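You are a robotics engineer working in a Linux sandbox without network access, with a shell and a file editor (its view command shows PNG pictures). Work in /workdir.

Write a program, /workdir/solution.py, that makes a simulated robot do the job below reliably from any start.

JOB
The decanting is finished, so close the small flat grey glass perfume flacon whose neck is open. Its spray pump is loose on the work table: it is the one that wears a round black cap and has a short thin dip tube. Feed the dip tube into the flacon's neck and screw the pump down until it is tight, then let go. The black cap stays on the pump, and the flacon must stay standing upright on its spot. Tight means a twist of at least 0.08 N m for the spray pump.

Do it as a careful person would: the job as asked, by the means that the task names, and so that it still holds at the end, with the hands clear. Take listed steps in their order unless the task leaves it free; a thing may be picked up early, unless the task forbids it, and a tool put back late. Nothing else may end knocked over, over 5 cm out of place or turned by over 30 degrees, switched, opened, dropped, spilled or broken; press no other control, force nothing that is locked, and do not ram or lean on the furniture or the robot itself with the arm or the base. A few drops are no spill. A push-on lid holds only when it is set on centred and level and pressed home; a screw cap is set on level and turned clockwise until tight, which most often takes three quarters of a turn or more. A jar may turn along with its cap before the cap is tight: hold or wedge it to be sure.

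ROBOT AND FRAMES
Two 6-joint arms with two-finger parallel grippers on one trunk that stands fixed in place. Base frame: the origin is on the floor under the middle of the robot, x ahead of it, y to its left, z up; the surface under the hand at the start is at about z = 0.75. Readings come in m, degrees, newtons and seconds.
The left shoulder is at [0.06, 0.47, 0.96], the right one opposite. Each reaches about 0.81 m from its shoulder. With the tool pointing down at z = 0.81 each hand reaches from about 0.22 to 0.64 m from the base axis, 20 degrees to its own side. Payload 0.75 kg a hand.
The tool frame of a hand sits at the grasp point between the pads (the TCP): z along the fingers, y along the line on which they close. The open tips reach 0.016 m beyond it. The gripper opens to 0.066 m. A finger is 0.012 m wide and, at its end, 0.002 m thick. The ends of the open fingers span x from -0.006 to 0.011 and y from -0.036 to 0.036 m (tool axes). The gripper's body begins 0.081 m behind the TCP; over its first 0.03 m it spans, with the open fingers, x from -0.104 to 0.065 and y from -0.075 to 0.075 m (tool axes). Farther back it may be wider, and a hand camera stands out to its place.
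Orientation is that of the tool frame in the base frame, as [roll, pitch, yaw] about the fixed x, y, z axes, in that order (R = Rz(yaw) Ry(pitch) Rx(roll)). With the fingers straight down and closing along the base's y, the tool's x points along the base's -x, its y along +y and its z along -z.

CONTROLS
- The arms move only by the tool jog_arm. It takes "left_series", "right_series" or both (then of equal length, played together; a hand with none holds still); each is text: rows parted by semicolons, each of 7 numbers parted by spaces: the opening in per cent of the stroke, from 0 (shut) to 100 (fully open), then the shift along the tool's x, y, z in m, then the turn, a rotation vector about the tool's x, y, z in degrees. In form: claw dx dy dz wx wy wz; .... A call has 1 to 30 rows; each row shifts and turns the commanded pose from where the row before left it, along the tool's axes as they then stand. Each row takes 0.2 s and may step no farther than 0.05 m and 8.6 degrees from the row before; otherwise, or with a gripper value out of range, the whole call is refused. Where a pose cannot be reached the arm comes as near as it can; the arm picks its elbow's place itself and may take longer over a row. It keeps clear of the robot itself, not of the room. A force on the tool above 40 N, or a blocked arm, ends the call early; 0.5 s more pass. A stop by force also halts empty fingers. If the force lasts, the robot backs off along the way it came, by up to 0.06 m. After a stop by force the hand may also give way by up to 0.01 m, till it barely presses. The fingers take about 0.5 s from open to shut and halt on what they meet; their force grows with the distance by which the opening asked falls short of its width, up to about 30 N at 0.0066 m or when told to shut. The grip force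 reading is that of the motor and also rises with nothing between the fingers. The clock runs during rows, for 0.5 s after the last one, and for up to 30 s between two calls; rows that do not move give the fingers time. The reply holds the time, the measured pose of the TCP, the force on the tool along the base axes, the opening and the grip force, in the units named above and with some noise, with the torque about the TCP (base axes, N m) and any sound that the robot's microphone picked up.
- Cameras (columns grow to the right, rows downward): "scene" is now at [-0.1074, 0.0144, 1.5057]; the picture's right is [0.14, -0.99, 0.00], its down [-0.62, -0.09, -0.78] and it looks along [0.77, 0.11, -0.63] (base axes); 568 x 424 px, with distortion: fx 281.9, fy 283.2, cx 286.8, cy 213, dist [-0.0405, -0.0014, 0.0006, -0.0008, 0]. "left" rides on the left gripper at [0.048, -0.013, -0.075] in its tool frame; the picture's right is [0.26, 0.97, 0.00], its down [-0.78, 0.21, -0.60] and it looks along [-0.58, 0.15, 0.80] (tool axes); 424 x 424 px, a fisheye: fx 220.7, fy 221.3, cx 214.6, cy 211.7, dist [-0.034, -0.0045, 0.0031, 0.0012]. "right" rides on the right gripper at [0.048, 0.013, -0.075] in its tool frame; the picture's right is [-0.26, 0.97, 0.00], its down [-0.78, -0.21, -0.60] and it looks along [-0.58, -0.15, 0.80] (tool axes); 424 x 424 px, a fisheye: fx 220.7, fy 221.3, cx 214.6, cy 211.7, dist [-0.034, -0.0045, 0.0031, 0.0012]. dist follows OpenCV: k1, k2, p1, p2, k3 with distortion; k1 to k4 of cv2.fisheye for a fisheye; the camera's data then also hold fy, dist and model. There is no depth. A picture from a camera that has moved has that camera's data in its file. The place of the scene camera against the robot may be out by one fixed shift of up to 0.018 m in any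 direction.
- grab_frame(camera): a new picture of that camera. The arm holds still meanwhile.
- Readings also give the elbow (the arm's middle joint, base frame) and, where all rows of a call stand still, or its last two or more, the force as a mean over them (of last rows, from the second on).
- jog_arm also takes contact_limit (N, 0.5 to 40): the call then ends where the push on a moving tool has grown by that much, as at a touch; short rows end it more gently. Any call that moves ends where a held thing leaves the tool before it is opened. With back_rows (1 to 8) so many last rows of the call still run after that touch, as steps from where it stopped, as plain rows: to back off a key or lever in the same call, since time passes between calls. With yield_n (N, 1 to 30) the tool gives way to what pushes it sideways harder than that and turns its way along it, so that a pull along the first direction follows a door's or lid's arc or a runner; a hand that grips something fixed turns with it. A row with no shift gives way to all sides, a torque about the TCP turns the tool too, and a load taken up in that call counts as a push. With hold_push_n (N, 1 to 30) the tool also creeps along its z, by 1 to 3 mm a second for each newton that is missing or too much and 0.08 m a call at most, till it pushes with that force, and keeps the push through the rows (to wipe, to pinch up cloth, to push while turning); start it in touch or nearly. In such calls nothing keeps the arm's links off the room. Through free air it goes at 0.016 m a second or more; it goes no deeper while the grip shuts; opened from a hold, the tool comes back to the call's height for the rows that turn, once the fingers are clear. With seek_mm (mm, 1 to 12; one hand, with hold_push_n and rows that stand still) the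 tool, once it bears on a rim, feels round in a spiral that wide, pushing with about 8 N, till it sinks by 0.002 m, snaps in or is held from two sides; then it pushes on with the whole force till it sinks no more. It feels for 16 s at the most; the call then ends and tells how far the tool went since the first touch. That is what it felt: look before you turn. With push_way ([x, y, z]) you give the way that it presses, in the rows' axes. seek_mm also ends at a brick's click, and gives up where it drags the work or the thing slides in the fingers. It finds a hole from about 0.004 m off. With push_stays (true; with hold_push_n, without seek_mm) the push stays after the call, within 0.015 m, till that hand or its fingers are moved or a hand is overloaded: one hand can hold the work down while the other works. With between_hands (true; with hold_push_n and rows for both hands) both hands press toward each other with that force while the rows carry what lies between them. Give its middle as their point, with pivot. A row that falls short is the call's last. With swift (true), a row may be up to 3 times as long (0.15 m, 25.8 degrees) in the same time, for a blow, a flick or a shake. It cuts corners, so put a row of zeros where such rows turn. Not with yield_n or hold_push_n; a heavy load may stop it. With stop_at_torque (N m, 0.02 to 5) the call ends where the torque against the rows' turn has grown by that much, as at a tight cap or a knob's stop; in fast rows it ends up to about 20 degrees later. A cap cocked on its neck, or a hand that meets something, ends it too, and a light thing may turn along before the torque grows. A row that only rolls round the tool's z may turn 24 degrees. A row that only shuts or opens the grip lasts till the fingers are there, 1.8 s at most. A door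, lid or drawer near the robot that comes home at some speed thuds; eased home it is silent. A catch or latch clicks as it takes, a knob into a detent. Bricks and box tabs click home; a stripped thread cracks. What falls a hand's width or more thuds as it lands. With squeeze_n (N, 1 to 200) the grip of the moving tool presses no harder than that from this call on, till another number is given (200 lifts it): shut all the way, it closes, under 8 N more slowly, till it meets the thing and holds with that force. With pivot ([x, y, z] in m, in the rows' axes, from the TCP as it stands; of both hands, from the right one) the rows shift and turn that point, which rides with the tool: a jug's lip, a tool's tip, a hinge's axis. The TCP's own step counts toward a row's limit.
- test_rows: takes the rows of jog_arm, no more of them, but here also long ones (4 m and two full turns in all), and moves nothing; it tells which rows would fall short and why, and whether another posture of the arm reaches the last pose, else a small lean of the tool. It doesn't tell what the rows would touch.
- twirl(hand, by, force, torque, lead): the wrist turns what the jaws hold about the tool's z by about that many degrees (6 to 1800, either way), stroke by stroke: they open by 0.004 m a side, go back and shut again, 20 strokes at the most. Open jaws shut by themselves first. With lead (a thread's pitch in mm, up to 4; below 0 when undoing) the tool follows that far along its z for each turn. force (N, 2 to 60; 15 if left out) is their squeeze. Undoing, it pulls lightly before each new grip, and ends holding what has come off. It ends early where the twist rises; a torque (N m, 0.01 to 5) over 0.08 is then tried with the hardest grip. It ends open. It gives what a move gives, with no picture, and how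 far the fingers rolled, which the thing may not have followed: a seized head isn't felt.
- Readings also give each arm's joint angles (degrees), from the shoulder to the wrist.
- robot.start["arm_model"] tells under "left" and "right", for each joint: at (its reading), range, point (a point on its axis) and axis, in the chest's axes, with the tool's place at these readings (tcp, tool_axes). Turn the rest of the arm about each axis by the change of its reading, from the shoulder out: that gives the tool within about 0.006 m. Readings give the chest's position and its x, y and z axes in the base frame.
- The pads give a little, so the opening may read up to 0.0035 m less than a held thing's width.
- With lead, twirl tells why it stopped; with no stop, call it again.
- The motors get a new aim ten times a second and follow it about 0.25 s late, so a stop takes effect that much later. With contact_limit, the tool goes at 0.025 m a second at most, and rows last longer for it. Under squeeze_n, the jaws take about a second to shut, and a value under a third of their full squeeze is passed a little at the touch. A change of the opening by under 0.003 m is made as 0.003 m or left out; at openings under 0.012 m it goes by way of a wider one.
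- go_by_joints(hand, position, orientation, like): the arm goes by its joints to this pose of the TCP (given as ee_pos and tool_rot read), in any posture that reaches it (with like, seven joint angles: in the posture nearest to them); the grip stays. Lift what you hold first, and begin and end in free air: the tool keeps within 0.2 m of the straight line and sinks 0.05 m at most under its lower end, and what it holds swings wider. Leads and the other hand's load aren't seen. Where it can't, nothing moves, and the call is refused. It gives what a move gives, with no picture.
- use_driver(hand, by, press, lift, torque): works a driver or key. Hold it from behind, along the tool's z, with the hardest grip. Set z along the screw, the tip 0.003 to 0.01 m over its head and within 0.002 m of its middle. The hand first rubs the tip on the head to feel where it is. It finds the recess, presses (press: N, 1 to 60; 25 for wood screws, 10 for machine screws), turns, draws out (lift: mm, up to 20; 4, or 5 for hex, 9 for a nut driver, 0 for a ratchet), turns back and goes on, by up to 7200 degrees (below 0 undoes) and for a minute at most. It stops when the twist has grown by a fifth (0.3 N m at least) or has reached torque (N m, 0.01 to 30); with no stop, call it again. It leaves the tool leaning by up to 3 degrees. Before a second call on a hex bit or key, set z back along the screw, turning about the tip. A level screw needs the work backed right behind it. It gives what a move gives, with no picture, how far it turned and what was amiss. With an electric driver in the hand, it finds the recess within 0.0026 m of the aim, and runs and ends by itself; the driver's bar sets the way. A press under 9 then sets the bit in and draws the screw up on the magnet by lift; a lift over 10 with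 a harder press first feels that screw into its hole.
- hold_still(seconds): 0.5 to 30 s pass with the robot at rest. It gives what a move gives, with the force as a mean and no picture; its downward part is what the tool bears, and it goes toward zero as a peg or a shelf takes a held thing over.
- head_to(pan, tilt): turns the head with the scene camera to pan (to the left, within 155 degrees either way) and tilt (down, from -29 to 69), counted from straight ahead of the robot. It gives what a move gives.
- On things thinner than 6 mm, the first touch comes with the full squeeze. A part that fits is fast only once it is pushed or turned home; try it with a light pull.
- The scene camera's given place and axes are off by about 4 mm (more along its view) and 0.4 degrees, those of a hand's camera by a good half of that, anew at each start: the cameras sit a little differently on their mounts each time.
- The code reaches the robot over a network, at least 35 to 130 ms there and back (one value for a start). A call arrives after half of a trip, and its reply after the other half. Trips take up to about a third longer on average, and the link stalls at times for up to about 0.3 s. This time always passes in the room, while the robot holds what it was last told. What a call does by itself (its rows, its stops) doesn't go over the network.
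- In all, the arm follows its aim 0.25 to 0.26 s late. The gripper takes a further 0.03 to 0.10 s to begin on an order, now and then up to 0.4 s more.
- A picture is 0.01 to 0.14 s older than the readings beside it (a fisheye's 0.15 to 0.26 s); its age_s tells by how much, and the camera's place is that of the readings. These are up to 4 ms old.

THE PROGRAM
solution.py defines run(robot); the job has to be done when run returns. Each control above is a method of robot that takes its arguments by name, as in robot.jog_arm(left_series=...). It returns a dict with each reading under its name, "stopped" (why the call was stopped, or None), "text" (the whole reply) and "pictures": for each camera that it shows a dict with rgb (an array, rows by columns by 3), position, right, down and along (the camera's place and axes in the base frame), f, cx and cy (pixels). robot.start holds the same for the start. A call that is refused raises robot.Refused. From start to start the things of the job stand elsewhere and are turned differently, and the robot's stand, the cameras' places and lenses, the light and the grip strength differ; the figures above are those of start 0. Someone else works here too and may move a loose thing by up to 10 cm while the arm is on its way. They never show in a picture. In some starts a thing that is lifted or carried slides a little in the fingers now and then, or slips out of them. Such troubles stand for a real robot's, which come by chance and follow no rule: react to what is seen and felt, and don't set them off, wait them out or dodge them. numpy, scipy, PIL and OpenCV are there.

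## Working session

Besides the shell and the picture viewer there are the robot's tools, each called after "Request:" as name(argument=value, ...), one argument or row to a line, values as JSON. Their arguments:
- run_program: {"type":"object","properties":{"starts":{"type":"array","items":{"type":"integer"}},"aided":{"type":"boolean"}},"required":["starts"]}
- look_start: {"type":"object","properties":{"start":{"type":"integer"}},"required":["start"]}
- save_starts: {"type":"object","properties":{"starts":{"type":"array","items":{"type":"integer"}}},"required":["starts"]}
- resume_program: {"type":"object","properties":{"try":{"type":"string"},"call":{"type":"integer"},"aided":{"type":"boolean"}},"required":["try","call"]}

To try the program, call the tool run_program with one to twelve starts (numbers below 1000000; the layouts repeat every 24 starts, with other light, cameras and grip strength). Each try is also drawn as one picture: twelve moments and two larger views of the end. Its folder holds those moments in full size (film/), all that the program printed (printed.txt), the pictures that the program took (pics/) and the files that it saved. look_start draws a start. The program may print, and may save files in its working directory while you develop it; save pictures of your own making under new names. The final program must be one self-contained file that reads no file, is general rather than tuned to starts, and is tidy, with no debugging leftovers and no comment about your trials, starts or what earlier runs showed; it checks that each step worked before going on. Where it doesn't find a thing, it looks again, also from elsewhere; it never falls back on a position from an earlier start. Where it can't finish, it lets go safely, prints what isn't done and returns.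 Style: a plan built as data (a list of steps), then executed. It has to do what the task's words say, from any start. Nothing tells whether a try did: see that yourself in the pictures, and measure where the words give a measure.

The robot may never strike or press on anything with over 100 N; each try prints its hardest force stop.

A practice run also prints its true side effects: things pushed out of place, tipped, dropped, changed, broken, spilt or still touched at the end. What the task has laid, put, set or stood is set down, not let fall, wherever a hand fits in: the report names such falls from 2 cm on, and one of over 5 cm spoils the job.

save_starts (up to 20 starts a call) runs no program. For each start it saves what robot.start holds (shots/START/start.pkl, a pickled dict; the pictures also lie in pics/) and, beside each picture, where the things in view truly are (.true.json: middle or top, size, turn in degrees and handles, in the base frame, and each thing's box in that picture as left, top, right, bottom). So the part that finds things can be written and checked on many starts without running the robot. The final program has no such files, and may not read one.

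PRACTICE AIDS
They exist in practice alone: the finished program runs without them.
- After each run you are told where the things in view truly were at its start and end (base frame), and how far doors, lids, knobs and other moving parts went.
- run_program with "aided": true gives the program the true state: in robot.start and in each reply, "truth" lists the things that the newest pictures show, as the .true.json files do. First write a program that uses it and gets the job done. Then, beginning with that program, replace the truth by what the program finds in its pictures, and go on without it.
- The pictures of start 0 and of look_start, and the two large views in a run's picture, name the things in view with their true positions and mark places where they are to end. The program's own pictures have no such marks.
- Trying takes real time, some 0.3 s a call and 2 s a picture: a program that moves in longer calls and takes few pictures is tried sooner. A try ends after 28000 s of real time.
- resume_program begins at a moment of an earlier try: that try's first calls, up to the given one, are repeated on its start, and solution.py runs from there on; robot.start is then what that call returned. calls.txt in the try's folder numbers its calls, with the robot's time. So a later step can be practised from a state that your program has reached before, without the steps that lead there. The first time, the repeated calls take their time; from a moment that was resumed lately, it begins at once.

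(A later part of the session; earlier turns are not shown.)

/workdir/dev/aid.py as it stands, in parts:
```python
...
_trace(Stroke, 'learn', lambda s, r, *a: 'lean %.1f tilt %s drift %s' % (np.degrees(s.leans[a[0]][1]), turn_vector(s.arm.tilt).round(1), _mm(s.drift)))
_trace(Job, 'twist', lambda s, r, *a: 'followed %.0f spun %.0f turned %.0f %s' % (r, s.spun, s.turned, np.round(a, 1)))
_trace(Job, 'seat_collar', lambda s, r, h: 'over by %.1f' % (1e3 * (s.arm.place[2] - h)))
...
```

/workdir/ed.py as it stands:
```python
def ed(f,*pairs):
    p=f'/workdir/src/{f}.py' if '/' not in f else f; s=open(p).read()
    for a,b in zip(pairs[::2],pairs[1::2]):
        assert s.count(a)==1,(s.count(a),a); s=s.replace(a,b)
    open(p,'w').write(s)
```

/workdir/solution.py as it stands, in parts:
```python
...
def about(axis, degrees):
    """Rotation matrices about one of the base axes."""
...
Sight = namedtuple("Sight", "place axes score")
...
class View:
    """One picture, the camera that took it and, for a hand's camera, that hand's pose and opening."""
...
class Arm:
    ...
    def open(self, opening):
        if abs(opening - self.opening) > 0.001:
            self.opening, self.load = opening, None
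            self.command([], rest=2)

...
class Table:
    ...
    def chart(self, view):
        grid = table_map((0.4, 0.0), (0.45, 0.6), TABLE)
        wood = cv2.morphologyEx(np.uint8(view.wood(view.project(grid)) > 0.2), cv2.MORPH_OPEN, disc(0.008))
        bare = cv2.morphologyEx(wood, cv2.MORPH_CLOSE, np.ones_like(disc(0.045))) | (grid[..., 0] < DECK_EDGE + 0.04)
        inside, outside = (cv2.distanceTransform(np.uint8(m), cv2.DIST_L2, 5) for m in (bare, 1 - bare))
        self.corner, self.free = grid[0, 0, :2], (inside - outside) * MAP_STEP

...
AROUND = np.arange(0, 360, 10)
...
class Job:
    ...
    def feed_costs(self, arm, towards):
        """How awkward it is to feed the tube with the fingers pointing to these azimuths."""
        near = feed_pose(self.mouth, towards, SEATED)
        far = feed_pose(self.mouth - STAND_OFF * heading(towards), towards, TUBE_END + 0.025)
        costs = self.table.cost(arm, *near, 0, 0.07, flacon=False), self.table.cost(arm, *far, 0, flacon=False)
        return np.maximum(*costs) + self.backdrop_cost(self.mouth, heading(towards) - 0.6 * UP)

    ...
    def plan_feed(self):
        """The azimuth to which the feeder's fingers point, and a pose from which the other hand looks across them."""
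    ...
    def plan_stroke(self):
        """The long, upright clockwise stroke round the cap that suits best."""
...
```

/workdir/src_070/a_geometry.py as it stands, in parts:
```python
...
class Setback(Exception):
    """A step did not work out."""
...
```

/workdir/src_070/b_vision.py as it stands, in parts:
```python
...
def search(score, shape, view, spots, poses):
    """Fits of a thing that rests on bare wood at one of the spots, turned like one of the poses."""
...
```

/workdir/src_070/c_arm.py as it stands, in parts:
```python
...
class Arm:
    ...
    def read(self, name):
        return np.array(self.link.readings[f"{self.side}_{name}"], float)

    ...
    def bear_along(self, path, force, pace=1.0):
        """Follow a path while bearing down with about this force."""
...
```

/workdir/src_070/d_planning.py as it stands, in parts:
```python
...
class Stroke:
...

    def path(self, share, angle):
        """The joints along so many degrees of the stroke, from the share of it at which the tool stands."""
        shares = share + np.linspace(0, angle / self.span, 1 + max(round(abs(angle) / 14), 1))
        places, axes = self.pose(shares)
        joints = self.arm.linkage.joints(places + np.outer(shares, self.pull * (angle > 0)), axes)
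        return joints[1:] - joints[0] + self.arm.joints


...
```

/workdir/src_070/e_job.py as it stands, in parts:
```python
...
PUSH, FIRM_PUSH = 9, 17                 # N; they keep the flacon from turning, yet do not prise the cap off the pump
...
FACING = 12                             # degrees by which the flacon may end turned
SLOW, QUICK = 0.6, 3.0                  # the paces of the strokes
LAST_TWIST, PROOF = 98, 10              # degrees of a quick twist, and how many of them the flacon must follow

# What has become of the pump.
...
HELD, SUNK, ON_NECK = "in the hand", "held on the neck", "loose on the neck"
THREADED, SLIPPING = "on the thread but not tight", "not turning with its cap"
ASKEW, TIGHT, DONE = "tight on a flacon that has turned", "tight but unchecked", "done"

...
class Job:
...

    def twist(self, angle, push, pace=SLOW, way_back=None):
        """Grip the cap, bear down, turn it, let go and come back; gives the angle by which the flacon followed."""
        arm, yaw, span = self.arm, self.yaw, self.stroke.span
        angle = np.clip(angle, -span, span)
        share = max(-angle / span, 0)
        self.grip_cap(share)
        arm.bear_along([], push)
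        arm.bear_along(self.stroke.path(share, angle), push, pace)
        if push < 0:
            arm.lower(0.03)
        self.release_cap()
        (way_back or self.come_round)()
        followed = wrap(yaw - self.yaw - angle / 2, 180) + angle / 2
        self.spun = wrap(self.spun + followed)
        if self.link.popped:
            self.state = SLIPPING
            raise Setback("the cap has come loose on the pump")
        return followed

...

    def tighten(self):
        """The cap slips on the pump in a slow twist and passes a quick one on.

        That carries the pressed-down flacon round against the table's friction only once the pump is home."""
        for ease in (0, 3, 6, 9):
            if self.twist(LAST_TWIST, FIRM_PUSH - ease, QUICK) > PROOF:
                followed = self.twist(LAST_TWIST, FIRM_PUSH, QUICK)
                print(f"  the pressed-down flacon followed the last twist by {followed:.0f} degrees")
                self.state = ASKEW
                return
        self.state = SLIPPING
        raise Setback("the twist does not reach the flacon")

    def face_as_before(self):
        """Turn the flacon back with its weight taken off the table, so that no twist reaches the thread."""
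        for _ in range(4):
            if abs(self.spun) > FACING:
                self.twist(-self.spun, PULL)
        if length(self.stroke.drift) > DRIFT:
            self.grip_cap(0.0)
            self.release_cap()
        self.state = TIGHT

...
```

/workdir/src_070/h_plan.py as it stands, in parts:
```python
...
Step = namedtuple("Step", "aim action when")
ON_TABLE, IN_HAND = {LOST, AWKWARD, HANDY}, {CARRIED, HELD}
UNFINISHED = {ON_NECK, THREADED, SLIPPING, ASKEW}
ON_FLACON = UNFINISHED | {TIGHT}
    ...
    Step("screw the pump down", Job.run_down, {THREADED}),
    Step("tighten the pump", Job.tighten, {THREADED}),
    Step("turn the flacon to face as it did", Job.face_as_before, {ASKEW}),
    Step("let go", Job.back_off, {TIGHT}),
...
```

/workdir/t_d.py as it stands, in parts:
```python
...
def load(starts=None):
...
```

View /workdir/m.png

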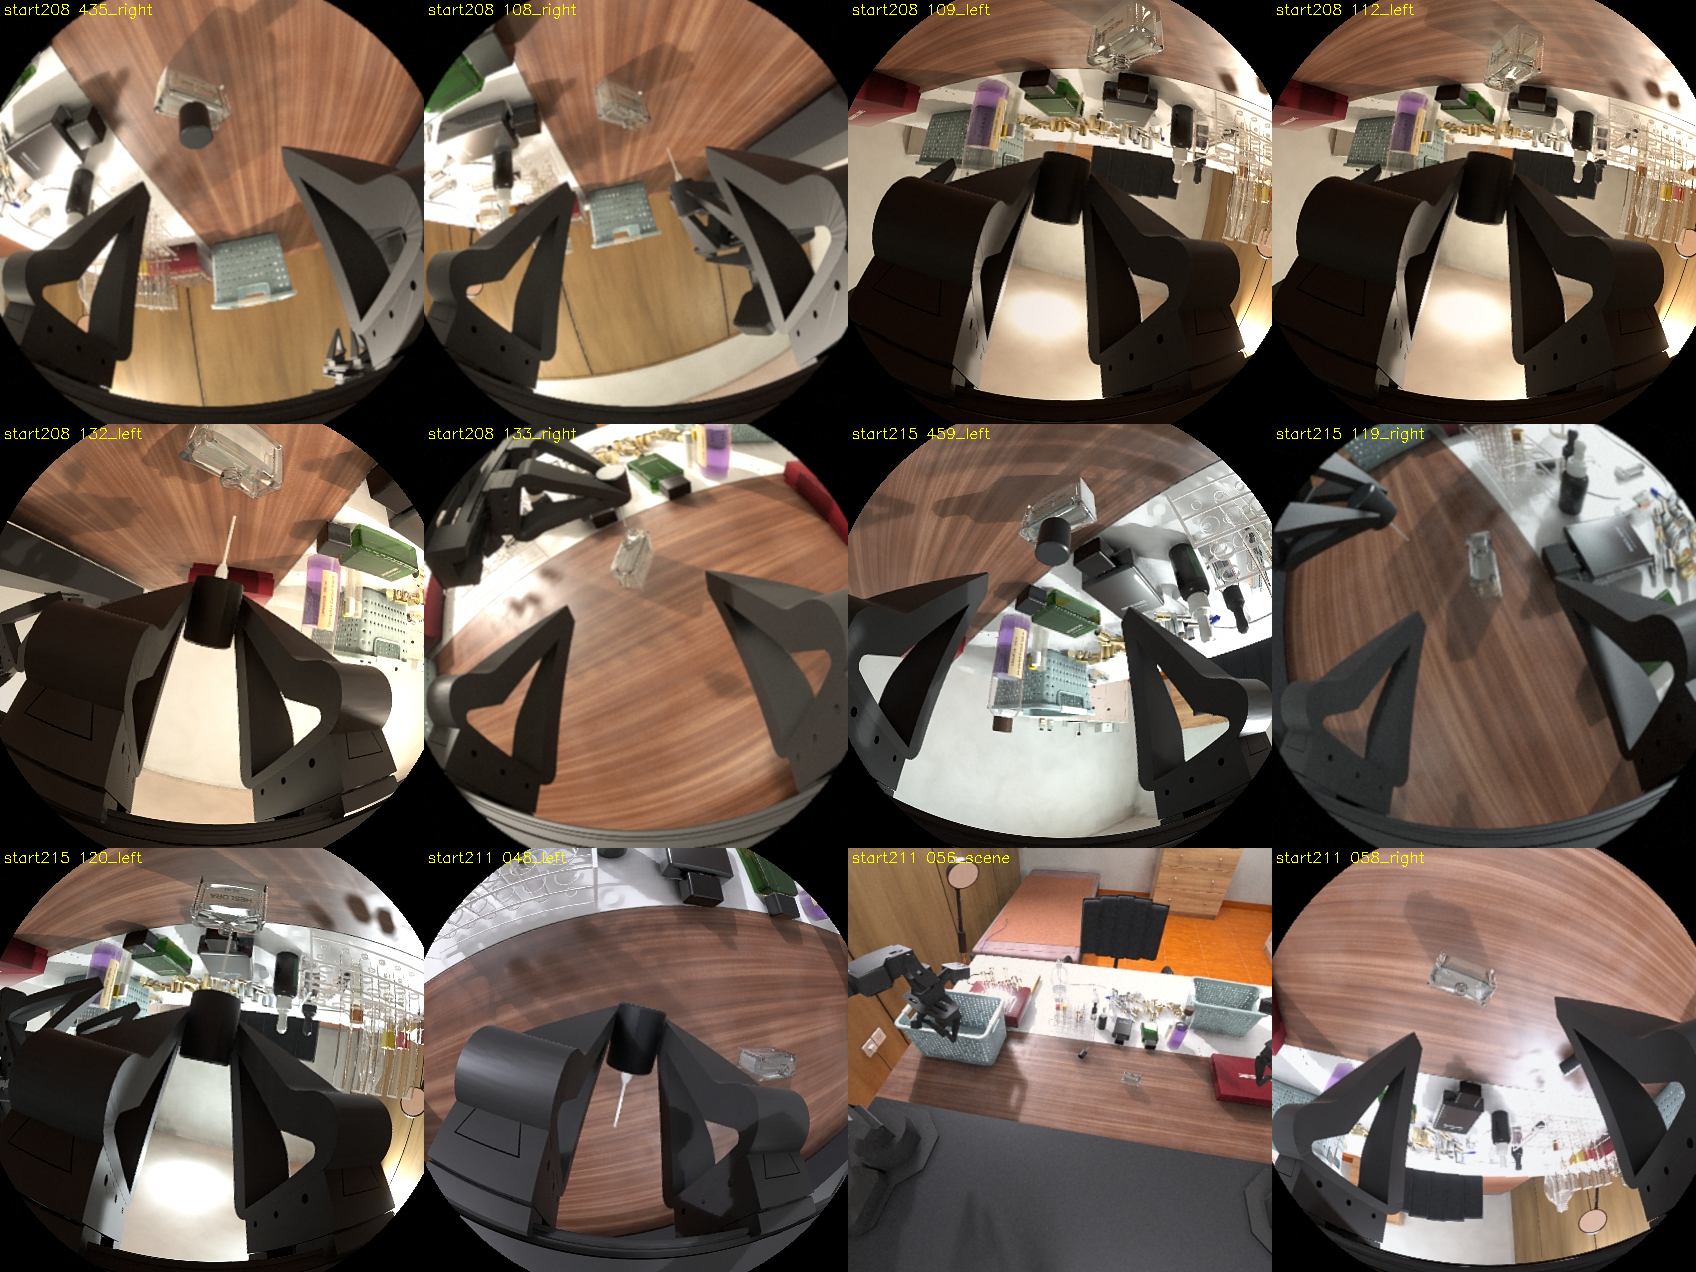

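```bash
cd /workdir; ls dev; cat dev/exp20.py; for d in runs/06[4-8]*; do echo $d; grep -h TEST $d/debug.txt | cut -c1-150 | head -24; done
```

```text
aid.py
arm.py
base.py
collect.py
exp1.py
exp10.py
exp11.py
exp12.py
exp13.py
exp14.py
exp15.py
exp16.py
exp17.py
exp18.py
exp19.py
exp2.py
exp20.py
exp21.py
exp3.py
exp4.py
exp5.py
exp6.py
exp7.py
exp8.py
exp9.py
exp_joint.py
exph.py
kin.py
lift_only.py
slowonly.py
vis.py

HEARD = []
_call2 = Link.call
def call2(self, control, **a):
    r = _call2(self, control, **a)
    for l in r.get('text', '').split('\n'):
        if l.startswith('heard'):
            if not HEARD: print('TEST keys', [k for k in r if not k.startswith(('left', 'right'))], r.get('heard'))
            HEARD.extend(l[6:].replace(',', ' ').split())
    return r
Link.call = call2
def things(job, cam=None):
    out = {}
    for cam in (job.arm.side, job.other(job.arm).side):
        r = job.link.call('grab_frame', camera=cam)['truth']
        for t in r:
            if t['name'] in ('small perfume flacon', 'round flacon cap'): out[NAMES[t['name']]] = t
        for t in r:
            if t['name'] == 'spray pump' and 'F' in out and length((np.array(t['centre']) - out['F']['centre'])[:2]) < 0.012: out['P'] = t
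        if 'P' in out and 'F' in out: break
    return out
def off(): return [h for h in ['snap'] + HEARD if h in ('pop', 'snap')][-1] == 'pop'
def peek(job, what):
    arm = job.arm; st = job.stroke
    for force, tilt, which in ((15, 8, 1), (15, 12, 1), (20, 12, 0), (20, 16, 1), (25, 16, 0)):
        HEARD[:] = ['snap']; shares = np.linspace(0, 1, 11); share = shares[np.argmax(np.abs(st.axes(shares)[:, :, 1] @ heading(job.yaw)))]
        place, axes = st.pose(share)
        arm.move(place + 0.003 * UP, axes, 0.002); arm.move(place - 0.004 * UP, axes, 0.001); arm.open(0.028); arm.lower(0.016)
        arm.shut(30); start, axes = arm.place, arm.axes
        try:
            arm.bear_along([], force)
            way = axes[:, which]; pivot = job.cap.place - 0.014 * UP
            for sign in (1, -1):
                R = turn(way * tilt * sign); arm.bear_along(arm.line(pivot + R @ (start - pivot), R @ axes), force, 0.5)
                if off(): break
        except Setback as e: print('TEST', e)
        arm.relax(); arm.move(start + 0.004 * UP, axes)
        if 'pop' in HEARD:
            arm.move(start + 0.013 * UP, axes); t = things(job)
            if t['C']['centre'][2] - t['F']['centre'][2] > 0.037:
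                if 'P' not in t: arm.move(start + 0.018 * UP, axes); t = things(job)
                print('TEST', what, 'rel %.0f' % wrap(t['F']['yaw'] - t['P']['yaw']) if 'P' in t else 'noP', 'fl', t['F']['yaw'], t['F']['centre'], 'cap', t['C']['centre'], t['C']['tilt'])
                arm.move(start + 0.007 * UP, axes); arm.lower(0.010); job.release_cap(); arm.move(arm.place + 0.008 * UP); job.come_round()
                for f in (15, 22, 30):
                    if not off(): break
                    job.grip_cap(); arm.bear_along([], f); job.release_cap(); job.come_round()
                print('TEST   back', HEARD, STATE['truth']['C'][0][2]); return True
        arm.move(start); job.release_cap(); arm.move(arm.place + 0.008 * UP); job.come_round()
    print('TEST', what, 'no pop')
def fast(job, angle, step, push, thr=None):
    arm, st = job.arm, job.stroke; t0 = STATE['truth']; angle = min(angle, st.span)
    job.grip_cap(); arm.bear_along([], push); F0 = arm.read('ft_force'); T0 = arm.read('ft_torque')[2]
    shares = np.linspace(0, angle / st.span, 1 + int(np.ceil(angle / step))); places, axes = st.pose(shares)
    joints = arm.linkage.joints(places + np.outer(shares, st.pull), axes); path = np.array([arm.joints, *(joints[1:] - joints[0] + arm.joints)])
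    speed = np.gradient(path, axis=0)
    loaded, moving = np.sign(arm.linkage.bearing(path[0], push)), np.clip(np.abs(speed) / 0.15 - 0.5, 0, 1)
    strains = moving * np.sign(speed) + (1 - moving) * loaded
    a0 = arm.axes; tt = STATE['time']
    stopped = arm.command([arm.lead(*pair, push) for pair in zip(path, strains)], 3.1 if step < 30 else 9, swift=True, **({'stop_at_torque': thr} if thr else {}))
    F = arm.read('ft_force'); got = length(turn_vector(arm.axes @ a0.T)); tt = STATE['time'] - tt
    job.release_cap(); job.come_round(); t1 = STATE['truth']
    print('TEST    fast', angle, step, push, 'thr', thr, (stopped or '---')[:50], 'hand %.0f in %.1f s cap %.0f fl %.0f' % (got, tt, (t0['C'][1] - t1['C'][1]) % 360, wrap(t0['F'][1] - t1['F'][1])), 'moved', _mm(t1['F'][0] - t0['F'][0])[:2], 'F', F0.round(), F.round(), 'T0 %.2f' % T0, 'POP' if off() else '')
    return stopped
def tq(arm, n=5):
    T = []
    for _ in range(n): arm.command([], rest=1); T.append(-arm.read('ft_torque') @ arm.axes[:, 2])
    return np.mean(T)
def roll(arm, degrees, step=4, **k):
    sign = np.sign(arm.linkage.jacobian(arm.joints)[5, 5]); n = int(np.ceil(abs(degrees) / step))
    return arm.command([arm.aim - np.eye(6)[5] * degrees * sign * i / n for i in range(1, n + 1)], 1.0, **k)
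def now(job):
    t = things(job); return '%+.0f(fl%.0f)' % (wrap(t['F']['yaw'] - t['P']['yaw'] - job.rel0), -t['F']['yaw'])
def collar(job, push):
    arm = job.arm; place, axes = job.stroke.pose(np.clip(job.share, 0.3, 0.7))
    arm.move(place + 0.004 * UP, axes, 0.002); arm.move(place + (job.touch + 0.003) * UP, axes, 0.001); arm.relax(); arm.shut(30); arm.relax()
    arm.open(0.03); arm.shut(30); z = arm.place[2]; arm.bear_along([], push)
    print('TEST gripped', arm.read('gripper_width'), 'lean %.0f' % np.degrees(np.arccos(-arm.axes[2, 2])), now(job), 'sank', _mm(z - arm.place[2]))
    return z
def gauge(job):
    arm = job.arm; z = collar(job, 18)
    rows = []
    for s in (-2, -2, -3, -4, -6, -10, -10, -10): roll(arm, s); rows.append('%.0f@%s' % (100 * tq(arm), now(job)))
    print('TEST loosen', *rows)
    for push in (4, 10, 18):
        arm.relax(); arm.bear_along([], push); rows = []
        for s in (5, 3, -5, -3, 5, 3, -5, -3): roll(arm, s); rows.append('%.0f' % (100 * tq(arm, 4)))
        print('TEST running push', push, *rows, now(job), 'sank', _mm(z - arm.place[2]), 'Fz %.0f' % arm.read('ft_force')[2])
    rows = []
    for s in (10, 6, 4, 4, 4) + (3,) * 10: roll(arm, s, 2); rows.append('%.0f@%s' % (100 * tq(arm), now(job)))
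    print('TEST tighten', *rows, 'sank', _mm(z - arm.place[2]))
    job.release_cap()
def variants(job):
    job.state = DONE
    print('TEST lean %.0f span %d' % (np.degrees(np.arccos(-job.arm.axes[2, 2])), job.stroke.span))
    job.twist(100, 12); peek(job, 'slow')
    for step in (8, 14, 24, 24): fast(job, 120, step, 18); peek(job, 'step %d' % step)
    arm = job.arm
    for _ in range(2):
        job.grip_cap(); arm.bear_along([], 18); claw = '0 0 0 0 0 0 '; t = STATE['time']; a0 = arm.aim.copy()
        try: job.link.call('jog_arm', **{arm.side + '_series': ';'.join([claw + '48'] * 2 + [claw + '0'])}, swift=True); arm.aim = arm.aim - np.eye(6)[5] * 96 * np.sign(arm.linkage.jacobian(arm.joints)[5, 5]); print('TEST roll 48 ok', STATE['time'] - t, (arm.aim - arm.joints).round(1))
        except Setback as e: print('TEST', e); job.release_cap(); job.come_round(); break
        job.release_cap(); job.come_round()
    else: peek(job, 'roll 48')
    job.arm.rise(0.9)
PLAN[:] = [s if 'tighten' not in s.aim else _marked(Step('variants', variants, {THREADED})) for s in PLAN]
runs/064_start68
TEST touch True [ 0.4  0.6 -9.5]
TEST pry 15 8 gap 0.039 [0.496, -0.133, 0.776] 0
TEST off rel 78 fl 58 Pz 784 {'name': 'spray pump', 'centre': [0.496, -0.133, 0.784], 'size': [0.013, 0.013, 0.044], 'yaw': -136.0, 'tilt': 0, 'foot_t
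TEST gripped 0.0124 rel 78 fl 57 Pz 785 T -0.04
TEST ccw +0:-22(56) -1:-9(55) -3:-21(54) -5:-27(53) -9:-21(51) -20:-22(50) -30:-34(49)
TEST cw -29:-8(50) -27:1(51) -25:0(52) -24:-10(53) -23:3(54) -22:3(55) -21:2(56) -19:3(56) -18:4(57) -16:6(57) -16:9(58) -13:-0(58) -13:17(59) -12:5(6
TEST ccw -9:1(62) -9:4(61) -9:-7(59) -10:-10(58) -15:3(57) -22:3(56)
runs/064_start69
TEST touch True [ 2.7 -0.2 -5.1]
TEST pry 15 8 gap 0.041 [0.335, -0.021, 0.776] 0
TEST off rel -66 fl 51 Pz 784 {'name': 'spray pump', 'centre': [0.335, -0.021, 0.784], 'size': [0.013, 0.013, 0.044], 'yaw': 15.0, 'tilt': 0, 'foot_to
TEST gripped 0.0126 rel -66 fl 52 Pz 784 T -0.01
TEST ccw +1:1(52) +0:-3(53) +0:-9(52) +0:-10(51) -2:-11(50) -8:-7(49) -16:-6(49)
TEST cw -13:6(49) -11:10(50) -10:8(51) -8:8(51) -9:9(53) -7:8(53) -6:9(54) -6:9(55) -6:9(57) -5:10(58) -5:10(59) -4:9(60) -3:10(61) -3:9(63) -2:8(64) 
TEST ccw -1:-7(67) -2:-13(66) -2:-12(64) -4:-14(63) -6:-14(61) -13:-12(61)
runs/064_start70
TEST touch True [  1.2   0.1 -13. ]
TEST pry 15 8 gap 0.032 [0.343, 0.066, 0.786] 0
TEST touch True [  1.   -0.2 -11.9]
TEST pry 20 12 gap 0.033 [0.343, 0.072, 0.784] 1
TEST touch True [  1.1   0.  -13.8]
TEST pry 25 16 gap 0.038 [0.349, 0.073, 0.777] 4
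TEST off rel 22 fl -11 Pz 784 {'name': 'spray pump', 'centre': [0.348, 0.071, 0.784], 'size': [0.013, 0.013, 0.044], 'yaw': -11.0, 'tilt': 0, 'foot_to
TEST gripped 0.0126 rel 22 fl -11 Pz 783 T 0.00
TEST ccw +0:-8(-11) +0:2(-11) +0:-10(-12) +0:-12(-12) +0:-15(-13) -3:-16(-14) -10:-11(-15)
TEST cw -9:10(-14) -7:12(-14) -5:13(-13) -5:17(-12) -4:10(-11) -4:15(-10) -3:16(-9) -3:16(-8) -2:10(-7) -1:16(-6) -1:11(-5) +0:14(-4) +0:10(-3) +1:15(
TEST ccw +1:-4(2) +1:-10(1) +2:-16(-0) +2:-15(-1) +0:-13(-2) +0:-8(-8)
runs/065_start69
TEST keys ['stopped', 'text', 'time', 'chest position', 'chest axes', 'head pan, tilt', 'heard', 'truth', 'pictures'] pop
TEST slow rel -66 fl -58.0 [0.335, -0.018, 0.776] cap tilt 1
runs/065_start70
TEST keys ['stopped', 'text', 'time', 'chest position', 'chest axes', 'head pan, tilt', 'heard', 'truth', 'pictures'] pop
TEST slow rel 24 fl 19.0 [0.343, 0.075, 0.776] cap tilt 2
TEST    fast 56 14 9 cap 56 fl 43 moved [-4. -5.] Fz 6 
TEST quick 14/9 rel 24 fl -25.0 [0.337, 0.073, 0.776] cap tilt 2
TEST no snap
    if off(): print('TEST no snap'); raise SystemExit
runs/065_start72
TEST keys ['stopped', 'text', 'time', 'chest position', 'chest axes', 'head pan, tilt', 'heard', 'truth', 'pictures'] pop
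TEST slow rel -26 fl -161.0 [0.461, -0.05, 0.776] cap tilt 3
runs/066_start69
TEST    fast 120 24 20 cap 99 fl 51 moved [-3.  1.] Fz 11 
TEST    fast 120 24 24 cap 95 fl 57 moved [-1.  0.] Fz 10 
TEST keys ['stopped', 'text', 'time', 'chest position', 'chest axes', 'head pan, tilt', 'heard', 'truth', 'pictures'] pop
TEST quick 2x 24/24 rel -55 fl -160.0 [0.334, -0.017, 0.776] cap tilt 1
TEST gripped 0.0122 lean 1 +0(fl160) sank 0.3
TEST loosen -17@+0(fl159) -19@-1(fl158) -15@-3(fl157) -19@-6(fl156) -17@-10(fl155) -13@-19(fl154) -4@-29(fl154) -5@-40(fl154)
TEST running push 4 0 8 -5 -5 1 6 -7 -10 -39(fl154) sank 0.2 Fz 8
TEST running push 10 -1 0 -10 -9 2 3 -10 -3 -40(fl154) sank 0.4 Fz 12
TEST running push 18 11 2 -12 -9 1 8 -7 -10 -40(fl154) sank 0.6 Fz 21
TEST tighten 13@-32(fl155) 14@-28(fl157) 6@-26(fl159) 11@-24(fl161) 14@-23(fl164) 8@-23(fl167) 11@-23(fl170) 9@-23(fl173) 7@-21(fl174) 10@-21(fl177) 1
runs/066_start70
TEST    fast 120 24 20 cap 105 fl 59 moved [-2.  1.] Fz 8 
TEST    fast 120 24 24 cap 118 fl 71 moved [-4.  0.] Fz 12 
TEST keys ['stopped', 'text', 'time', 'chest position', 'chest axes', 'head pan, tilt', 'heard', 'truth', 'pictures'] pop
TEST quick 2x 24/24 rel 36 fl -90.0 [0.343, 0.073, 0.776] cap tilt 2
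TEST gripped 0.0122 lean 1 -1(fl91) sank 0.1
TEST loosen -9@+0(fl90) -8@-1(fl90) -12@-1(fl89) -19@-1(fl87) -19@-1(fl82) -17@-1(fl72) -21@-1(fl63) -15@-1(fl53)
TEST running push 4 12 12 -11 -13 11 10 -10 -10 -1(fl52) sank 0.5 Fz 9
TEST running push 10 12 14 -18 -17 14 12 -16 -18 -1(fl51) sank 0.3 Fz 15
TEST running push 18 16 17 -16 -17 16 18 -15 -17 -1(fl51) sank 0.2 Fz 18
TEST tighten 22@-1(fl54) 17@-1(fl60) 13@-1(fl62) 18@-1(fl66) 18@+0(fl69) 18@-1(fl72) 18@+0(fl75) 20@-1(fl78) 19@-1(fl81) 17@-1(fl84) 18@+0(fl86) 14@+0
runs/066_start72
TEST    fast 120 24 20 cap 107 fl 51 moved [-2. -1.] Fz 13 
TEST    fast 120 24 24 cap 116 fl 62 moved [-1.  3.] Fz 19 
TEST keys ['stopped', 'text', 'time', 'chest position', 'chest axes', 'head pan, tilt', 'heard', 'truth', 'pictures'] pop
TEST quick 2x 24/24 rel 56 fl 92.0 [0.462, -0.036, 0.776] cap tilt 1
TEST gripped 0.0122 lean 19 +0(fl-91) sank 0.3
TEST loosen 1@-1(fl-91) -12@-1(fl-92) -14@-1(fl-93) -15@+0(fl-95) -9@-1(fl-96) -16@-1(fl-97) -13@+0(fl-99) -15@-1(fl-100)
TEST running push 4 12 -0 -1 -11 16 7 0 -9 -2(fl-107) sank 0.2 Fz 7
TEST running push 10 12 24 -3 -6 23 27 -2 -2 -2(fl-106) sank 0.4 Fz 12
TEST running push 18 21 19 13 13 27 20 11 -4 -2(fl-104) sank 0.6 Fz 19
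TEST tighten 23@-2(fl-101) 24@-1(fl-100) 27@-2(fl-99) 25@-2(fl-98) 26@-2(fl-97) 18@-2(fl-96) 32@-1(fl-96) 17@-2(fl-95) 24@-2(fl-95) 19@-1(fl-95) 17@-2
runs/067_start68
TEST lean 23 span 120
TEST    fast 120 24 28 thr None --- hand 120 in 2.4 s cap 116 fl 49 moved [-6. -2.] F [ 6.  4. 22.] [-15. -13.  21.] T0 -0.16 
TEST    fast 120 24 28 thr None --- hand 120 in 2.4 s cap 98 fl 53 moved [7. 6.] F [16. 10. 22.] [-14. -14.  20.] T0 0.11 
TEST    fast 72 24 28 thr 0.08 stopped in row 5 (right hand): the torque grew by  hand 42 in 1.8 s cap 36 fl 7 moved [-5. -3.] F [ 9.  6. 22.] [-8. -7
TEST    fast 72 24 28 thr 0.1 stopped in row 5 (right hand): the torque grew by  hand 46 in 2.0 s cap 35 fl 7 moved [4. 0.] F [11.  6. 20.] [-4. -4. -
TEST    fast 72 24 28 thr 0.12 stopped in row 4 (right hand): the torque grew by  hand 40 in 1.8 s cap 24 fl 3 moved [-6. -3.] F [ 6.  3. 19.] [-8. -6
TEST    fast 72 24 28 thr 0.14 stopped in row 5 (right hand): the torque grew by  hand 45 in 1.9 s cap 34 fl 10 moved [6. 2.] F [14.  8. 20.] [-5. -5.
TEST keys ['stopped', 'text', 'time', 'chest position', 'chest axes', 'head pan, tilt', 'heard', 'truth', 'pictures'] pop
TEST strong rel 92 fl -167.0 [0.493, -0.133, 0.776] cap tilt 3
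runs/067_start69
TEST lean 1 span 150
TEST    fast 120 24 28 thr None --- hand 120 in 1.9 s cap 108 fl 63 moved [ 6. -3.] F [ 4.  9. 19.] [-3. -2. 25.] T0 0.00 
TEST    fast 120 24 28 thr None --- hand 120 in 1.9 s cap 119 fl 82 moved [0. 5.] F [ 8. 12. 21.] [ -5. -11.  19.] T0 0.03 
TEST    fast 72 24 28 thr 0.08 --- hand 71 in 1.5 s cap 72 fl 44 moved [ 4. -1.] F [ 5.  9. 21.] [-4. -6. 21.] T0 -0.02 
TEST    fast 72 24 28 thr 0.1 --- hand 72 in 1.9 s cap 61 fl 27 moved [ 0. -2.] F [ 6. 10. 20.] [ -8. -14.  23.] T0 -0.04 
TEST    fast 72 24 28 thr 0.12 --- hand 71 in 1.6 s cap 63 fl 48 moved [1. 3.] F [ 6. 12. 21.] [ -9. -13.  24.] T0 -0.04 
TEST    fast 72 24 28 thr 0.14 --- hand 71 in 1.6 s cap 59 fl 46 moved [10.  0.] F [ 7. 13. 21.] [-1. -6. 24.] T0 -0.04 
TEST keys ['stopped', 'text', 'time', 'chest position', 'chest axes', 'head pan, tilt', 'heard', 'truth', 'pictures'] pop
TEST strong rel -55 fl -2.0 [0.35, -0.022, 0.776] cap tilt 1
runs/067_start70
TEST lean 1 span 150
TEST keys ['stopped', 'text', 'time', 'chest position', 'chest axes', 'head pan, tilt', 'heard', 'truth', 'pictures'] pop
TEST    fast 120 24 28 thr None --- hand 119 in 2.0 s cap 115 fl 5 moved [-2.  0.] F [ 2. -3. 20.] [ 10. -12.  11.] T0 0.03 
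TEST    fast 120 24 28 thr None --- hand 119 in 2.1 s cap 105 fl 77 moved [-13.  -3.] F [-6.  6. 20.] [-3. -0. 14.] T0 0.00 
TEST    fast 72 24 28 thr 0.08 --- hand 72 in 1.6 s cap 71 fl 44 moved [15.  3.] F [ 4. -6. 20.] [-2.  3. 17.] T0 -0.04 
TEST    fast 72 24 28 thr 0.1 --- hand 72 in 2.0 s cap 62 fl 26 moved [-6.  2.] F [ 0. -3. 20.] [-4.  2. 22.] T0 -0.01 
TEST    fast 72 24 28 thr 0.12 --- hand 72 in 2.4 s cap 61 fl 38 moved [-4.  4.] F [ 6. -9. 20.] [-10.   8.  22.] T0 -0.02 
TEST    fast 72 24 28 thr 0.14 --- hand 71 in 2.0 s cap 56 fl 29 moved [-2.  3.] F [ 2. -1. 19.] [-2. -0. 23.] T0 -0.01 
TEST strong rel 38 fl 169.0 [0.338, 0.068, 0.776] cap tilt 6
runs/067_start71
TEST lean 36 span 70
TEST    fast 70 24 28 thr None --- hand 71 in 2.2 s cap 61 fl 5 moved [-3.  3.] F [-4.  6. 22.] [-12.  11.  22.] T0 -0.38 
TEST    fast 70 24 28 thr None --- hand 71 in 2.2 s cap 60 fl 15 moved [-2.  2.] F [ 14. -20.  22.] [-16.  14.  24.] T0 -0.22 
TEST    fast 70 24 28 thr 0.08 --- hand 71 in 3.0 s cap 60 fl 4 moved [ 5. -4.] F [ 14. -20.  22.] [-17.  13.  25.] T0 -0.24 
TEST    fast 70 24 28 thr 0.1 --- hand 70 in 3.3 s cap 60 fl 3 moved [-3.  4.] F [ 16. -19.  22.] [-19.  13.  25.] T0 -0.29 
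TEST    fast 70 24 28 thr 0.12 --- hand 71 in 2.6 s cap 60 fl 7 moved [ 3. -6.] F [ 2. -1. 22.] [-17.  14.  25.] T0 -0.37 
TEST    fast 70 24 28 thr 0.14 --- hand 71 in 2.6 s cap 56 fl 8 moved [-3.  2.] F [  9. -10.  22.] [-17.  14.  23.] T0 -0.38 
TEST strong no pop
runs/067_start73
TEST lean 4 span 150
TEST    fast 120 24 28 thr None --- hand 120 in 2.1 s cap 98 fl 61 moved [  0. -18.] F [ 7. 10. 24.] [12. 10. 14.] T0 -0.14 
TEST    fast 120 24 28 thr None --- hand 119 in 2.0 s cap 94 fl 44 moved [-7. 18.] F [ 9. 10. 24.] [ 0. -4. 27.] T0 -0.11 
TEST    fast 72 24 28 thr 0.08 --- hand 72 in 1.6 s cap 50 fl 20 moved [2. 1.] F [ 8. 11. 23.] [-10. -14.  26.] T0 -0.13 
TEST    fast 72 24 28 thr 0.1 --- hand 72 in 2.0 s cap 49 fl 10 moved [-1. -2.] F [ 9. 12. 23.] [-1. -4. 24.] T0 -0.16 
TEST    fast 72 24 28 thr 0.12 --- hand 72 in 2.0 s cap 61 fl 16 moved [-2. -2.] F [11. 14. 22.] [ -5. -11.  25.] T0 -0.17 
TEST    fast 72 24 28 thr 0.14 --- hand 72 in 1.7 s cap 46 fl 16 moved [-1.  0.] F [11. 14. 22.] [-10. -15.  21.] T0 -0.12 
TEST keys ['stopped', 'text', 'time', 'chest position', 'chest axes', 'head pan, tilt', 'heard', 'truth', 'pictures'] pop
TEST strong rel 129 fl 117.0 [0.365, -0.111, 0.776] cap tilt 2
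runs/068_start69
TEST lean 2 span 150
TEST slow rel -69 fl -57.0 [0.337, -0.024, 0.776] cap [0.337, -0.023, 0.83] 2
TEST   back ['snap', 'pop', 'snap'] 0.809
TEST    fast 120 8 18 thr None --- hand 120 in 4.0 s cap 110 fl 2 moved [ 0. -1.] F [ 8. 13. 18.] [ 6. 11. 17.] T0 -0.02 
TEST step 8 rel -58 fl -58.0 [0.338, -0.023, 0.776] cap [0.339, -0.024, 0.823] 1
TEST   back ['snap', 'pop', 'snap'] 0.809
TEST    fast 120 14 18 thr None --- hand 119 in 2.8 s cap 80 fl 30 moved [-1. -4.] F [ 6.  8. 19.] [ 9. 16. 11.] T0 -0.08 
TEST step 14 rel -58 fl -100.0 [0.349, -0.017, 0.776] cap [0.346, -0.017, 0.828] 4
TEST   back ['snap', 'pop', 'snap'] 0.809
TEST    fast 120 24 18 thr None --- hand 120 in 2.0 s cap 98 fl 63 moved [-5. -4.] F [ 1.  3. 16.] [5. 9. 6.] T0 0.00 
TEST step 24 rel -58 fl -164.0 [0.333, -0.026, 0.776] cap [0.333, -0.026, 0.823] 1
TEST   back ['snap', 'pop', 'snap'] 0.809
TEST    fast 120 24 18 thr None --- hand 120 in 2.0 s cap 89 fl 50 moved [-1.  0.] F [ 5. 10. 19.] [ 8. 15.  8.] T0 -0.04 
TEST step 24 rel -58 fl 143.0 [0.331, -0.025, 0.776] cap [0.333, -0.025, 0.821] 1
TEST   back ['snap', 'pop', 'snap'] 0.809
TEST jog_arm was refused: row 1 steps farther than a row can; nothing moved
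runs/068_start70
TEST lean 2 span 150
TEST slow rel 26 fl 44.0 [0.352, 0.073, 0.776] cap [0.35, 0.072, 0.827] 3
TEST   back ['snap', 'pop', 'snap'] 0.809
TEST    fast 120 8 18 thr None --- hand 119 in 4.0 s cap 100 fl 8 moved [-2.  2.] F [-3.  1. 18.] [-2.  7. 14.] T0 0.00 
TEST step 8 rel 35 fl 37.0 [0.346, 0.068, 0.776] cap [0.346, 0.069, 0.822] 3
TEST   back ['snap', 'pop', 'snap'] 0.809
TEST    fast 120 14 18 thr None --- hand 120 in 2.8 s cap 101 fl 36 moved [-2.  5.] F [-3.  1. 19.] [ 11. -13.  10.] T0 0.04 
TEST step 14 rel 36 fl 2.0 [0.346, 0.072, 0.776] cap [0.344, 0.072, 0.826] 1
TEST   back ['snap', 'pop', 'snap'] 0.809
TEST    fast 120 24 18 thr None --- hand 119 in 2.0 s cap 99 fl 64 moved [-7.  0.] F [ 2. -4. 17.] [ 8. -9. 16.] T0 -0.02 
TEST step 24 rel 36 fl -63.0 [0.34, 0.07, 0.776] cap [0.341, 0.07, 0.821] 0
TEST   back ['snap', 'pop'] 0.81
TEST    fast 120 24 18 thr None --- hand 120 in 2.0 s cap 113 fl 0 moved [0. 0.] F [-2.  2. 18.] [ 0. -1. 15.] T0 -0.03 POP
TEST step 24 no pop
TEST jog_arm was refused: row 1 steps farther than a row can; nothing moved
runs/068_start73
TEST lean 4 span 150
TEST slow rel 46 fl -81.0 [0.373, -0.111, 0.776] cap [0.373, -0.11, 0.826] 2
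TEST   back ['snap', 'pop'] 0.819
TEST    fast 120 8 18 thr None --- hand 120 in 4.0 s cap 108 fl 6 moved [-5. -5.] F [ 6.  7. 19.] [12. 14. 10.] T0 -0.02 
TEST step 8 rel 55 fl -87.0 [0.367, -0.116, 0.776] cap [0.367, -0.115, 0.825] 2
TEST   back ['snap', 'pop'] 0.82
TEST    fast 120 14 18 thr None --- hand 120 in 2.9 s cap 116 fl 3 moved [-4. -4.] F [-3. -3. 18.] [ 7. 11.  3.] T0 0.00 POP
TEST step 14 no pop
TEST    fast 120 24 18 thr None --- hand 120 in 2.0 s cap 99 fl 53 moved [-12. -12.] F [ 5.  8. 16.] [10. 12. 10.] T0 -0.02 
TEST step 24 rel 57 fl -148.0 [0.369, -0.111, 0.776] cap [0.37, -0.11, 0.827] 1
TEST   back ['snap', 'pop', 'snap'] 0.809
TEST    fast 120 24 18 thr None --- hand 120 in 2.0 s cap 96 fl 51 moved [-5. -1.] F [ 8. 11. 20.] [10. 14.  8.] T0 -0.08 
TEST step 24 rel 58 fl 163.0 [0.368, -0.11, 0.776] cap [0.368, -0.109, 0.828] 3
TEST   back ['snap', 'pop', 'snap'] 0.81
TEST jog_arm was refused: row 1 steps farther than a row can; nothing moved
```

```bash
cd /workdir; export OMP_NUM_THREADS=1; cat > t_feas.py <<'E'
import sys,json,pickle,numpy as np,cv2
import solution as S
from solution import *
np.set_printoptions(precision=1,suppress=True,linewidth=200)
class R:
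    Refused=Exception
def pic(d,n):
    p=json.load(open(f'{d}/pics/{n}.json')); p['rgb']=cv2.imread(f'{d}/pics/{n}.png')[...,::-1].copy(); return p
def make(d,n='005_scene'):
    r=R(); r.start=pickle.load(open('shots/0/start.pkl','rb')); job=Job(r); job.table.chart(View(pic(d,n))); return job
if __name__=='__main__':
  for d,F,yaw in (('runs/071_start212',(0.494,-0.136),-18),('runs/071_start215',(0.512,0.004),-107),('runs/071_start208',(0.48,-0.025),-42)):
    job=make(d); best=[]
    ch=S.cheapest
    def cheap(c,w): best.append(np.min(c)); return np.unravel_index(np.argmin(c),np.shape(c))
    S.cheapest=cheap; print(d)
    for dx in (-0.02,0,0.02,0.035):
        row=[]
        for dy in (-0.03,0,0.03):
            job.table.flacon=Sight(np.array([F[0]+dx,F[1]+dy,0.802]),about('z',yaw),1); out=[]
            for arm in job.arms:
                job.arm=arm; job.feeds=[]; t=job.plan_feed()[0]; out.append('%5.0f@%3d(%3.0f)'%(best[-1],t,job.feed_costs(arm,AROUND).min()))
            s=job.plan_stroke(); out.append('S%5.0f %s%3d'%(best[-1],s.arm.side[0],s.span))
            row.append(' '.join(out))
        print(dx,' | '.join(row))
    S.cheapest=ch
E
time python t_feas.py
```

```text
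runs/071_start212
-0.02   inf@  0(inf)     6@  0(  0) S    0 r150 |     7@320(  2)     6@  0(  0) S    0 r150 |     5@330(  1)     6@350(  0) S    0 r150
0   inf@  0(inf)     8@  0(  0) S    2 r 70 |   inf@  0(inf)     8@  0(  2) S    3 r 70 |     8@330(  1)     8@  0(  2) S    4 r 90
0.02   inf@  0(inf)     8@  0(  2) S    5 r 70 |   inf@  0(inf)     8@  0(  3) S    5 r 90 |    12@320(  2)     8@  0(  3) S    5 r 90
0.035   inf@  0(inf)     9@  0(  3) S    7 r 70 |   inf@  0(inf)     9@  0(  3) S    7 r 70 |    15@320(  6)     9@  0(  3) S    6 r 70
runs/071_start215
-0.02     5@340(  0)     6@  0(  0) S    5 r 70 |     4@340(  0)     6@  0(  0) S    6 l 70 |     4@350(  1)     7@  0(  0) S    5 l 90
0     7@340(  0)     9@  0(  0) S    6 r 70 |     7@340(  0)     8@  0(  0) S    7 l 70 |     6@350(  1)    10@ 10(  0) S    6 l 70
0.02     8@340(  0)    10@  0(  0) S    8 r 70 |     7@340(  1)    10@ 10(  2) S   13 l 70 |     7@340(  2)    11@ 10(  2) S    9 l 70
0.035     9@340(  3)    10@ 10(  3) S   15 r 70 |     8@340(  3)    11@ 10(  4) S  inf l150 |     9@340(  3)    13@ 10(  5) S   47 l 70
runs/071_start208
-0.02     4@350(  0)     3@  0(  0) S    3 r120 |     4@350(  0)     3@  0(  0) S    4 r 90 |     3@330(  0)     3@  0(  0) S    5 l 90
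0     4@350(  0)     3@  0(  0) S    4 r 90 |     4@350(  0)     4@  0(  0) S    5 r 70 |     3@340(  0)     5@ 80(  0) S    6 l 70
0.02     5@340(  0)     5@  0(  0) S    5 r 70 |     4@350(  0)     5@  0(  0) S    6 r 70 |     3@340(  0)     7@ 80(  0) S    6 l 70
0.035     6@330(  0)     7@  0(  0) S    5 r 70 |     6@340(  0)     6@  0(  0) S    6 r 70 |     4@340(  0)     8@ 10(  0) S    7 l 70
real	0m34.837s
user	0m34.650s
sys	0m0.116s
```

```bash
cd /workdir; export OMP_NUM_THREADS=1; python - <<'E'
import glob,re,numpy as np
for d in sorted(glob.glob('runs/0[3-6]*')):
    try: t=open(d+'/debug.txt').read()
    except: continue
    F=re.search(r'F\[\s*(\d+)\s+(-?\d+)',t)
    if not F or int(F[1])<470 or 'plan_stroke' not in t: continue
    before=t[:t.index('plan_stroke')]; after=t[t.index('plan_stroke'):]
    e0=re.findall(r'flacon \S+ moved \[.*?\] err \[(.*?)\]',before); e1=re.findall(r'\n\s+closed \S+ moved \[.*?\] err \[(.*?)\]',after)
    print(d[5:],F[1],F[2],after.split('\n')[0][11:30],'feed err',e0[-2:-1],'stroke err',e1[2:5])
E
```

```text
032_start55 559 -114  ('right', 70, arra feed err [' 4.  -5.1  2.4'] stroke err ['3.6 2.  8.2', '1.5 1.5 0.2', ' 9.1  1.  10. ']
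048_start31 559 -114  ('right', 90, arra feed err ['-1.1 -4.5 -2.1'] stroke err ['-0.8  1.7  6.5', '-4.8  5.   2.1', '3.7 0.5 9.4']
052_start40 480 -25  ('right', 70, arra feed err ['13.2 -1.8  6.5'] stroke err ['-2.6 -1.8 -0.3', ' 1.9 -3.4  4.2', ' 5.6 -0.3  3.9']
052_start47 512 4  ('right', 70, arra feed err ['12.3 -3.4  9.1'] stroke err [' 12.4 -14.4 -10. ', ' 6.3 -9.9 -5.8', ' 3.2 -2.7 -0.5']
054_start44 494 -136  ('right', 150, arr feed err ['20.6  8.6  1.9'] stroke err ['-1.  15.5 -6.5', '-3.5 13.9 -5. ', '-3.2 12.3 -4. ']
054_start55 559 -114  ('right', 90, arra feed err ['-4.7 -8.  -2.5'] stroke err [' 1.6  2.4 -1.3', '4.7 5.  5. ', '4.2 9.7 5.6']
054_start71 512 4  ('left', 70, array feed err [' 3.6  0.6 10.4'] stroke err ['5.6 3.3 5.1', '2.9 6.3 0.1', ' 1.   8.9 -5.3']
058_start44 494 -136  ('right', 150, arr feed err ['16.9  9.3  6.4'] stroke err [' 0.5 12.9 -3.9', '-1.  14.5 -1.8', '-2.4 15.2 -0.2']
059_start64 480 -25  ('right', 70, arra feed err ['10.  -2.5  8.9'] stroke err ['-1.1  2.4 -0.6', '1.8 3.4 1.7', '3.4 4.8 3.6']
061_start68 494 -136  ('right', 150, arr feed err ['17.9 10.2  9.5'] stroke err ['-0.7 13.2 -1.4', '-0.5 13.6 -2. ', '-2.5 14.7  0.5']
062_start71 512 4  ('left', 70, array feed err [' 6.1 -4.4 12. '] stroke err ['5.3 1.6 3.6', ' 5.7  4.7 -1.3', ' 5.   8.3 -6.7']
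064_start68 494 -136  ('right', 150, arr feed err ['17.7 10.5  9.4'] stroke err [' 2.  19.1 -0. ', '-0.7 18.  -0.2', '-3.5 16.9  1.1']
067_start68 494 -136  ('right', 150, arr feed err ['18.1  6.8  8. '] stroke err [' 1.6 19.4 -0.1', '-1.4 18.2  0. ', '-5.1 16.3  1.4']
067_start71 512 4  ('left', 70, array feed err [' 5.8 -1.9 11.7'] stroke err ['5.6 1.1 3.7', ' 5.1  4.3 -1.8', ' 3.8  8.1 -6.7']
```

```bash
cd /workdir; export OMP_NUM_THREADS=1; python - <<'E'
from ed import ed
ed('d_planning','''    def path(self, share, angle):
        """The joints along so many degrees of the stroke, from the share of it at which the tool stands."""
        shares = share + np.linspace(0, angle / self.span, 1 + max(round(abs(angle) / 14), 1))
''','''    def path(self, share, angle, step):
        """The joints along so many degrees of the stroke, from the share of it at which the tool stands."""
        shares = share + np.linspace(0, angle / self.span, 1 + max(round(abs(angle) / step), 1))
''')
ed('e_job','''SLOW, QUICK = 0.6, 3.0                  # the paces of the strokes
LAST_TWIST, PROOF = 98, 10              # degrees of a quick twist, and how many of them the flacon must follow
''','''PROOF_TWIST, PROOF = 98, 10             # degrees of a quick twist, and how many of them the flacon must follow
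LAST_TWIST = 117

# The cap sits on the pump by friction: the faster it slips round, the more twist it passes on, up to a limit.
Speed = namedtuple("Speed", "step pace")
SLOW, BRISK, QUICK = Speed(14, 0.6), Speed(9, 3.0), Speed(14, 3.0)
''','''THREADED, SLIPPING = "on the thread but not tight", "not turning with its cap"
''','''THREADED, SLIPPING, HOME = "on the thread", "not turning with its cap", "screwed home but not tight"
''','''    def twist(self, angle, push, pace=SLOW, way_back=None):''','''    def twist(self, angle, push, speed=SLOW, way_back=None):''',
'''        arm.bear_along(self.stroke.path(share, angle), push, pace)
''','''        arm.bear_along(self.stroke.path(share, angle, speed.step), push, speed.pace)
''')
s=open('src/e_job.py').read()
a=s.index('    def tighten(self):'); b=s.index('    def face_as_before')
s=s[:a]+'''    def prove_home(self):
        """A quick twist carries the pressed-down flacon round on the table only once the pump is home."""
        if not any(self.twist(PROOF_TWIST, FIRM_PUSH - ease, QUICK) > PROOF for ease in (0, 3, 6, 9)):
            self.state = SLIPPING
            raise Setback("the twist does not reach the flacon")
        self.state = HOME

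    def tighten(self):
        """Give the pump all the twist that its cap can pass on, bearing down harder while the flacon gives way."""
        angle = min(LAST_TWIST, self.stroke.span)
        for more in (0, 2, 4):
            followed = self.twist(angle, FIRM_PUSH + more, BRISK)
            print(f"  under {FIRM_PUSH + more} N the flacon followed by {followed:.0f} of {angle} degrees")
            if followed < angle / 5:
                break
        self.state = ASKEW

'''+s[b:]
open('src/e_job.py','w').write(s)
ed('h_plan','''SLIPPING, ASKEW}''','''SLIPPING, HOME, ASKEW}''','''    Step("tighten the pump", Job.tighten, {THREADED}),
''','''    Step("check that the pump is home", Job.prove_home, {THREADED}),
    Step("tighten the pump", Job.tighten, {HOME}),
''')
ed('dev/aid.py',"np.round(a, 1)))","a))")
E
./build.sh aid
```

```text
1905 solution.py
```

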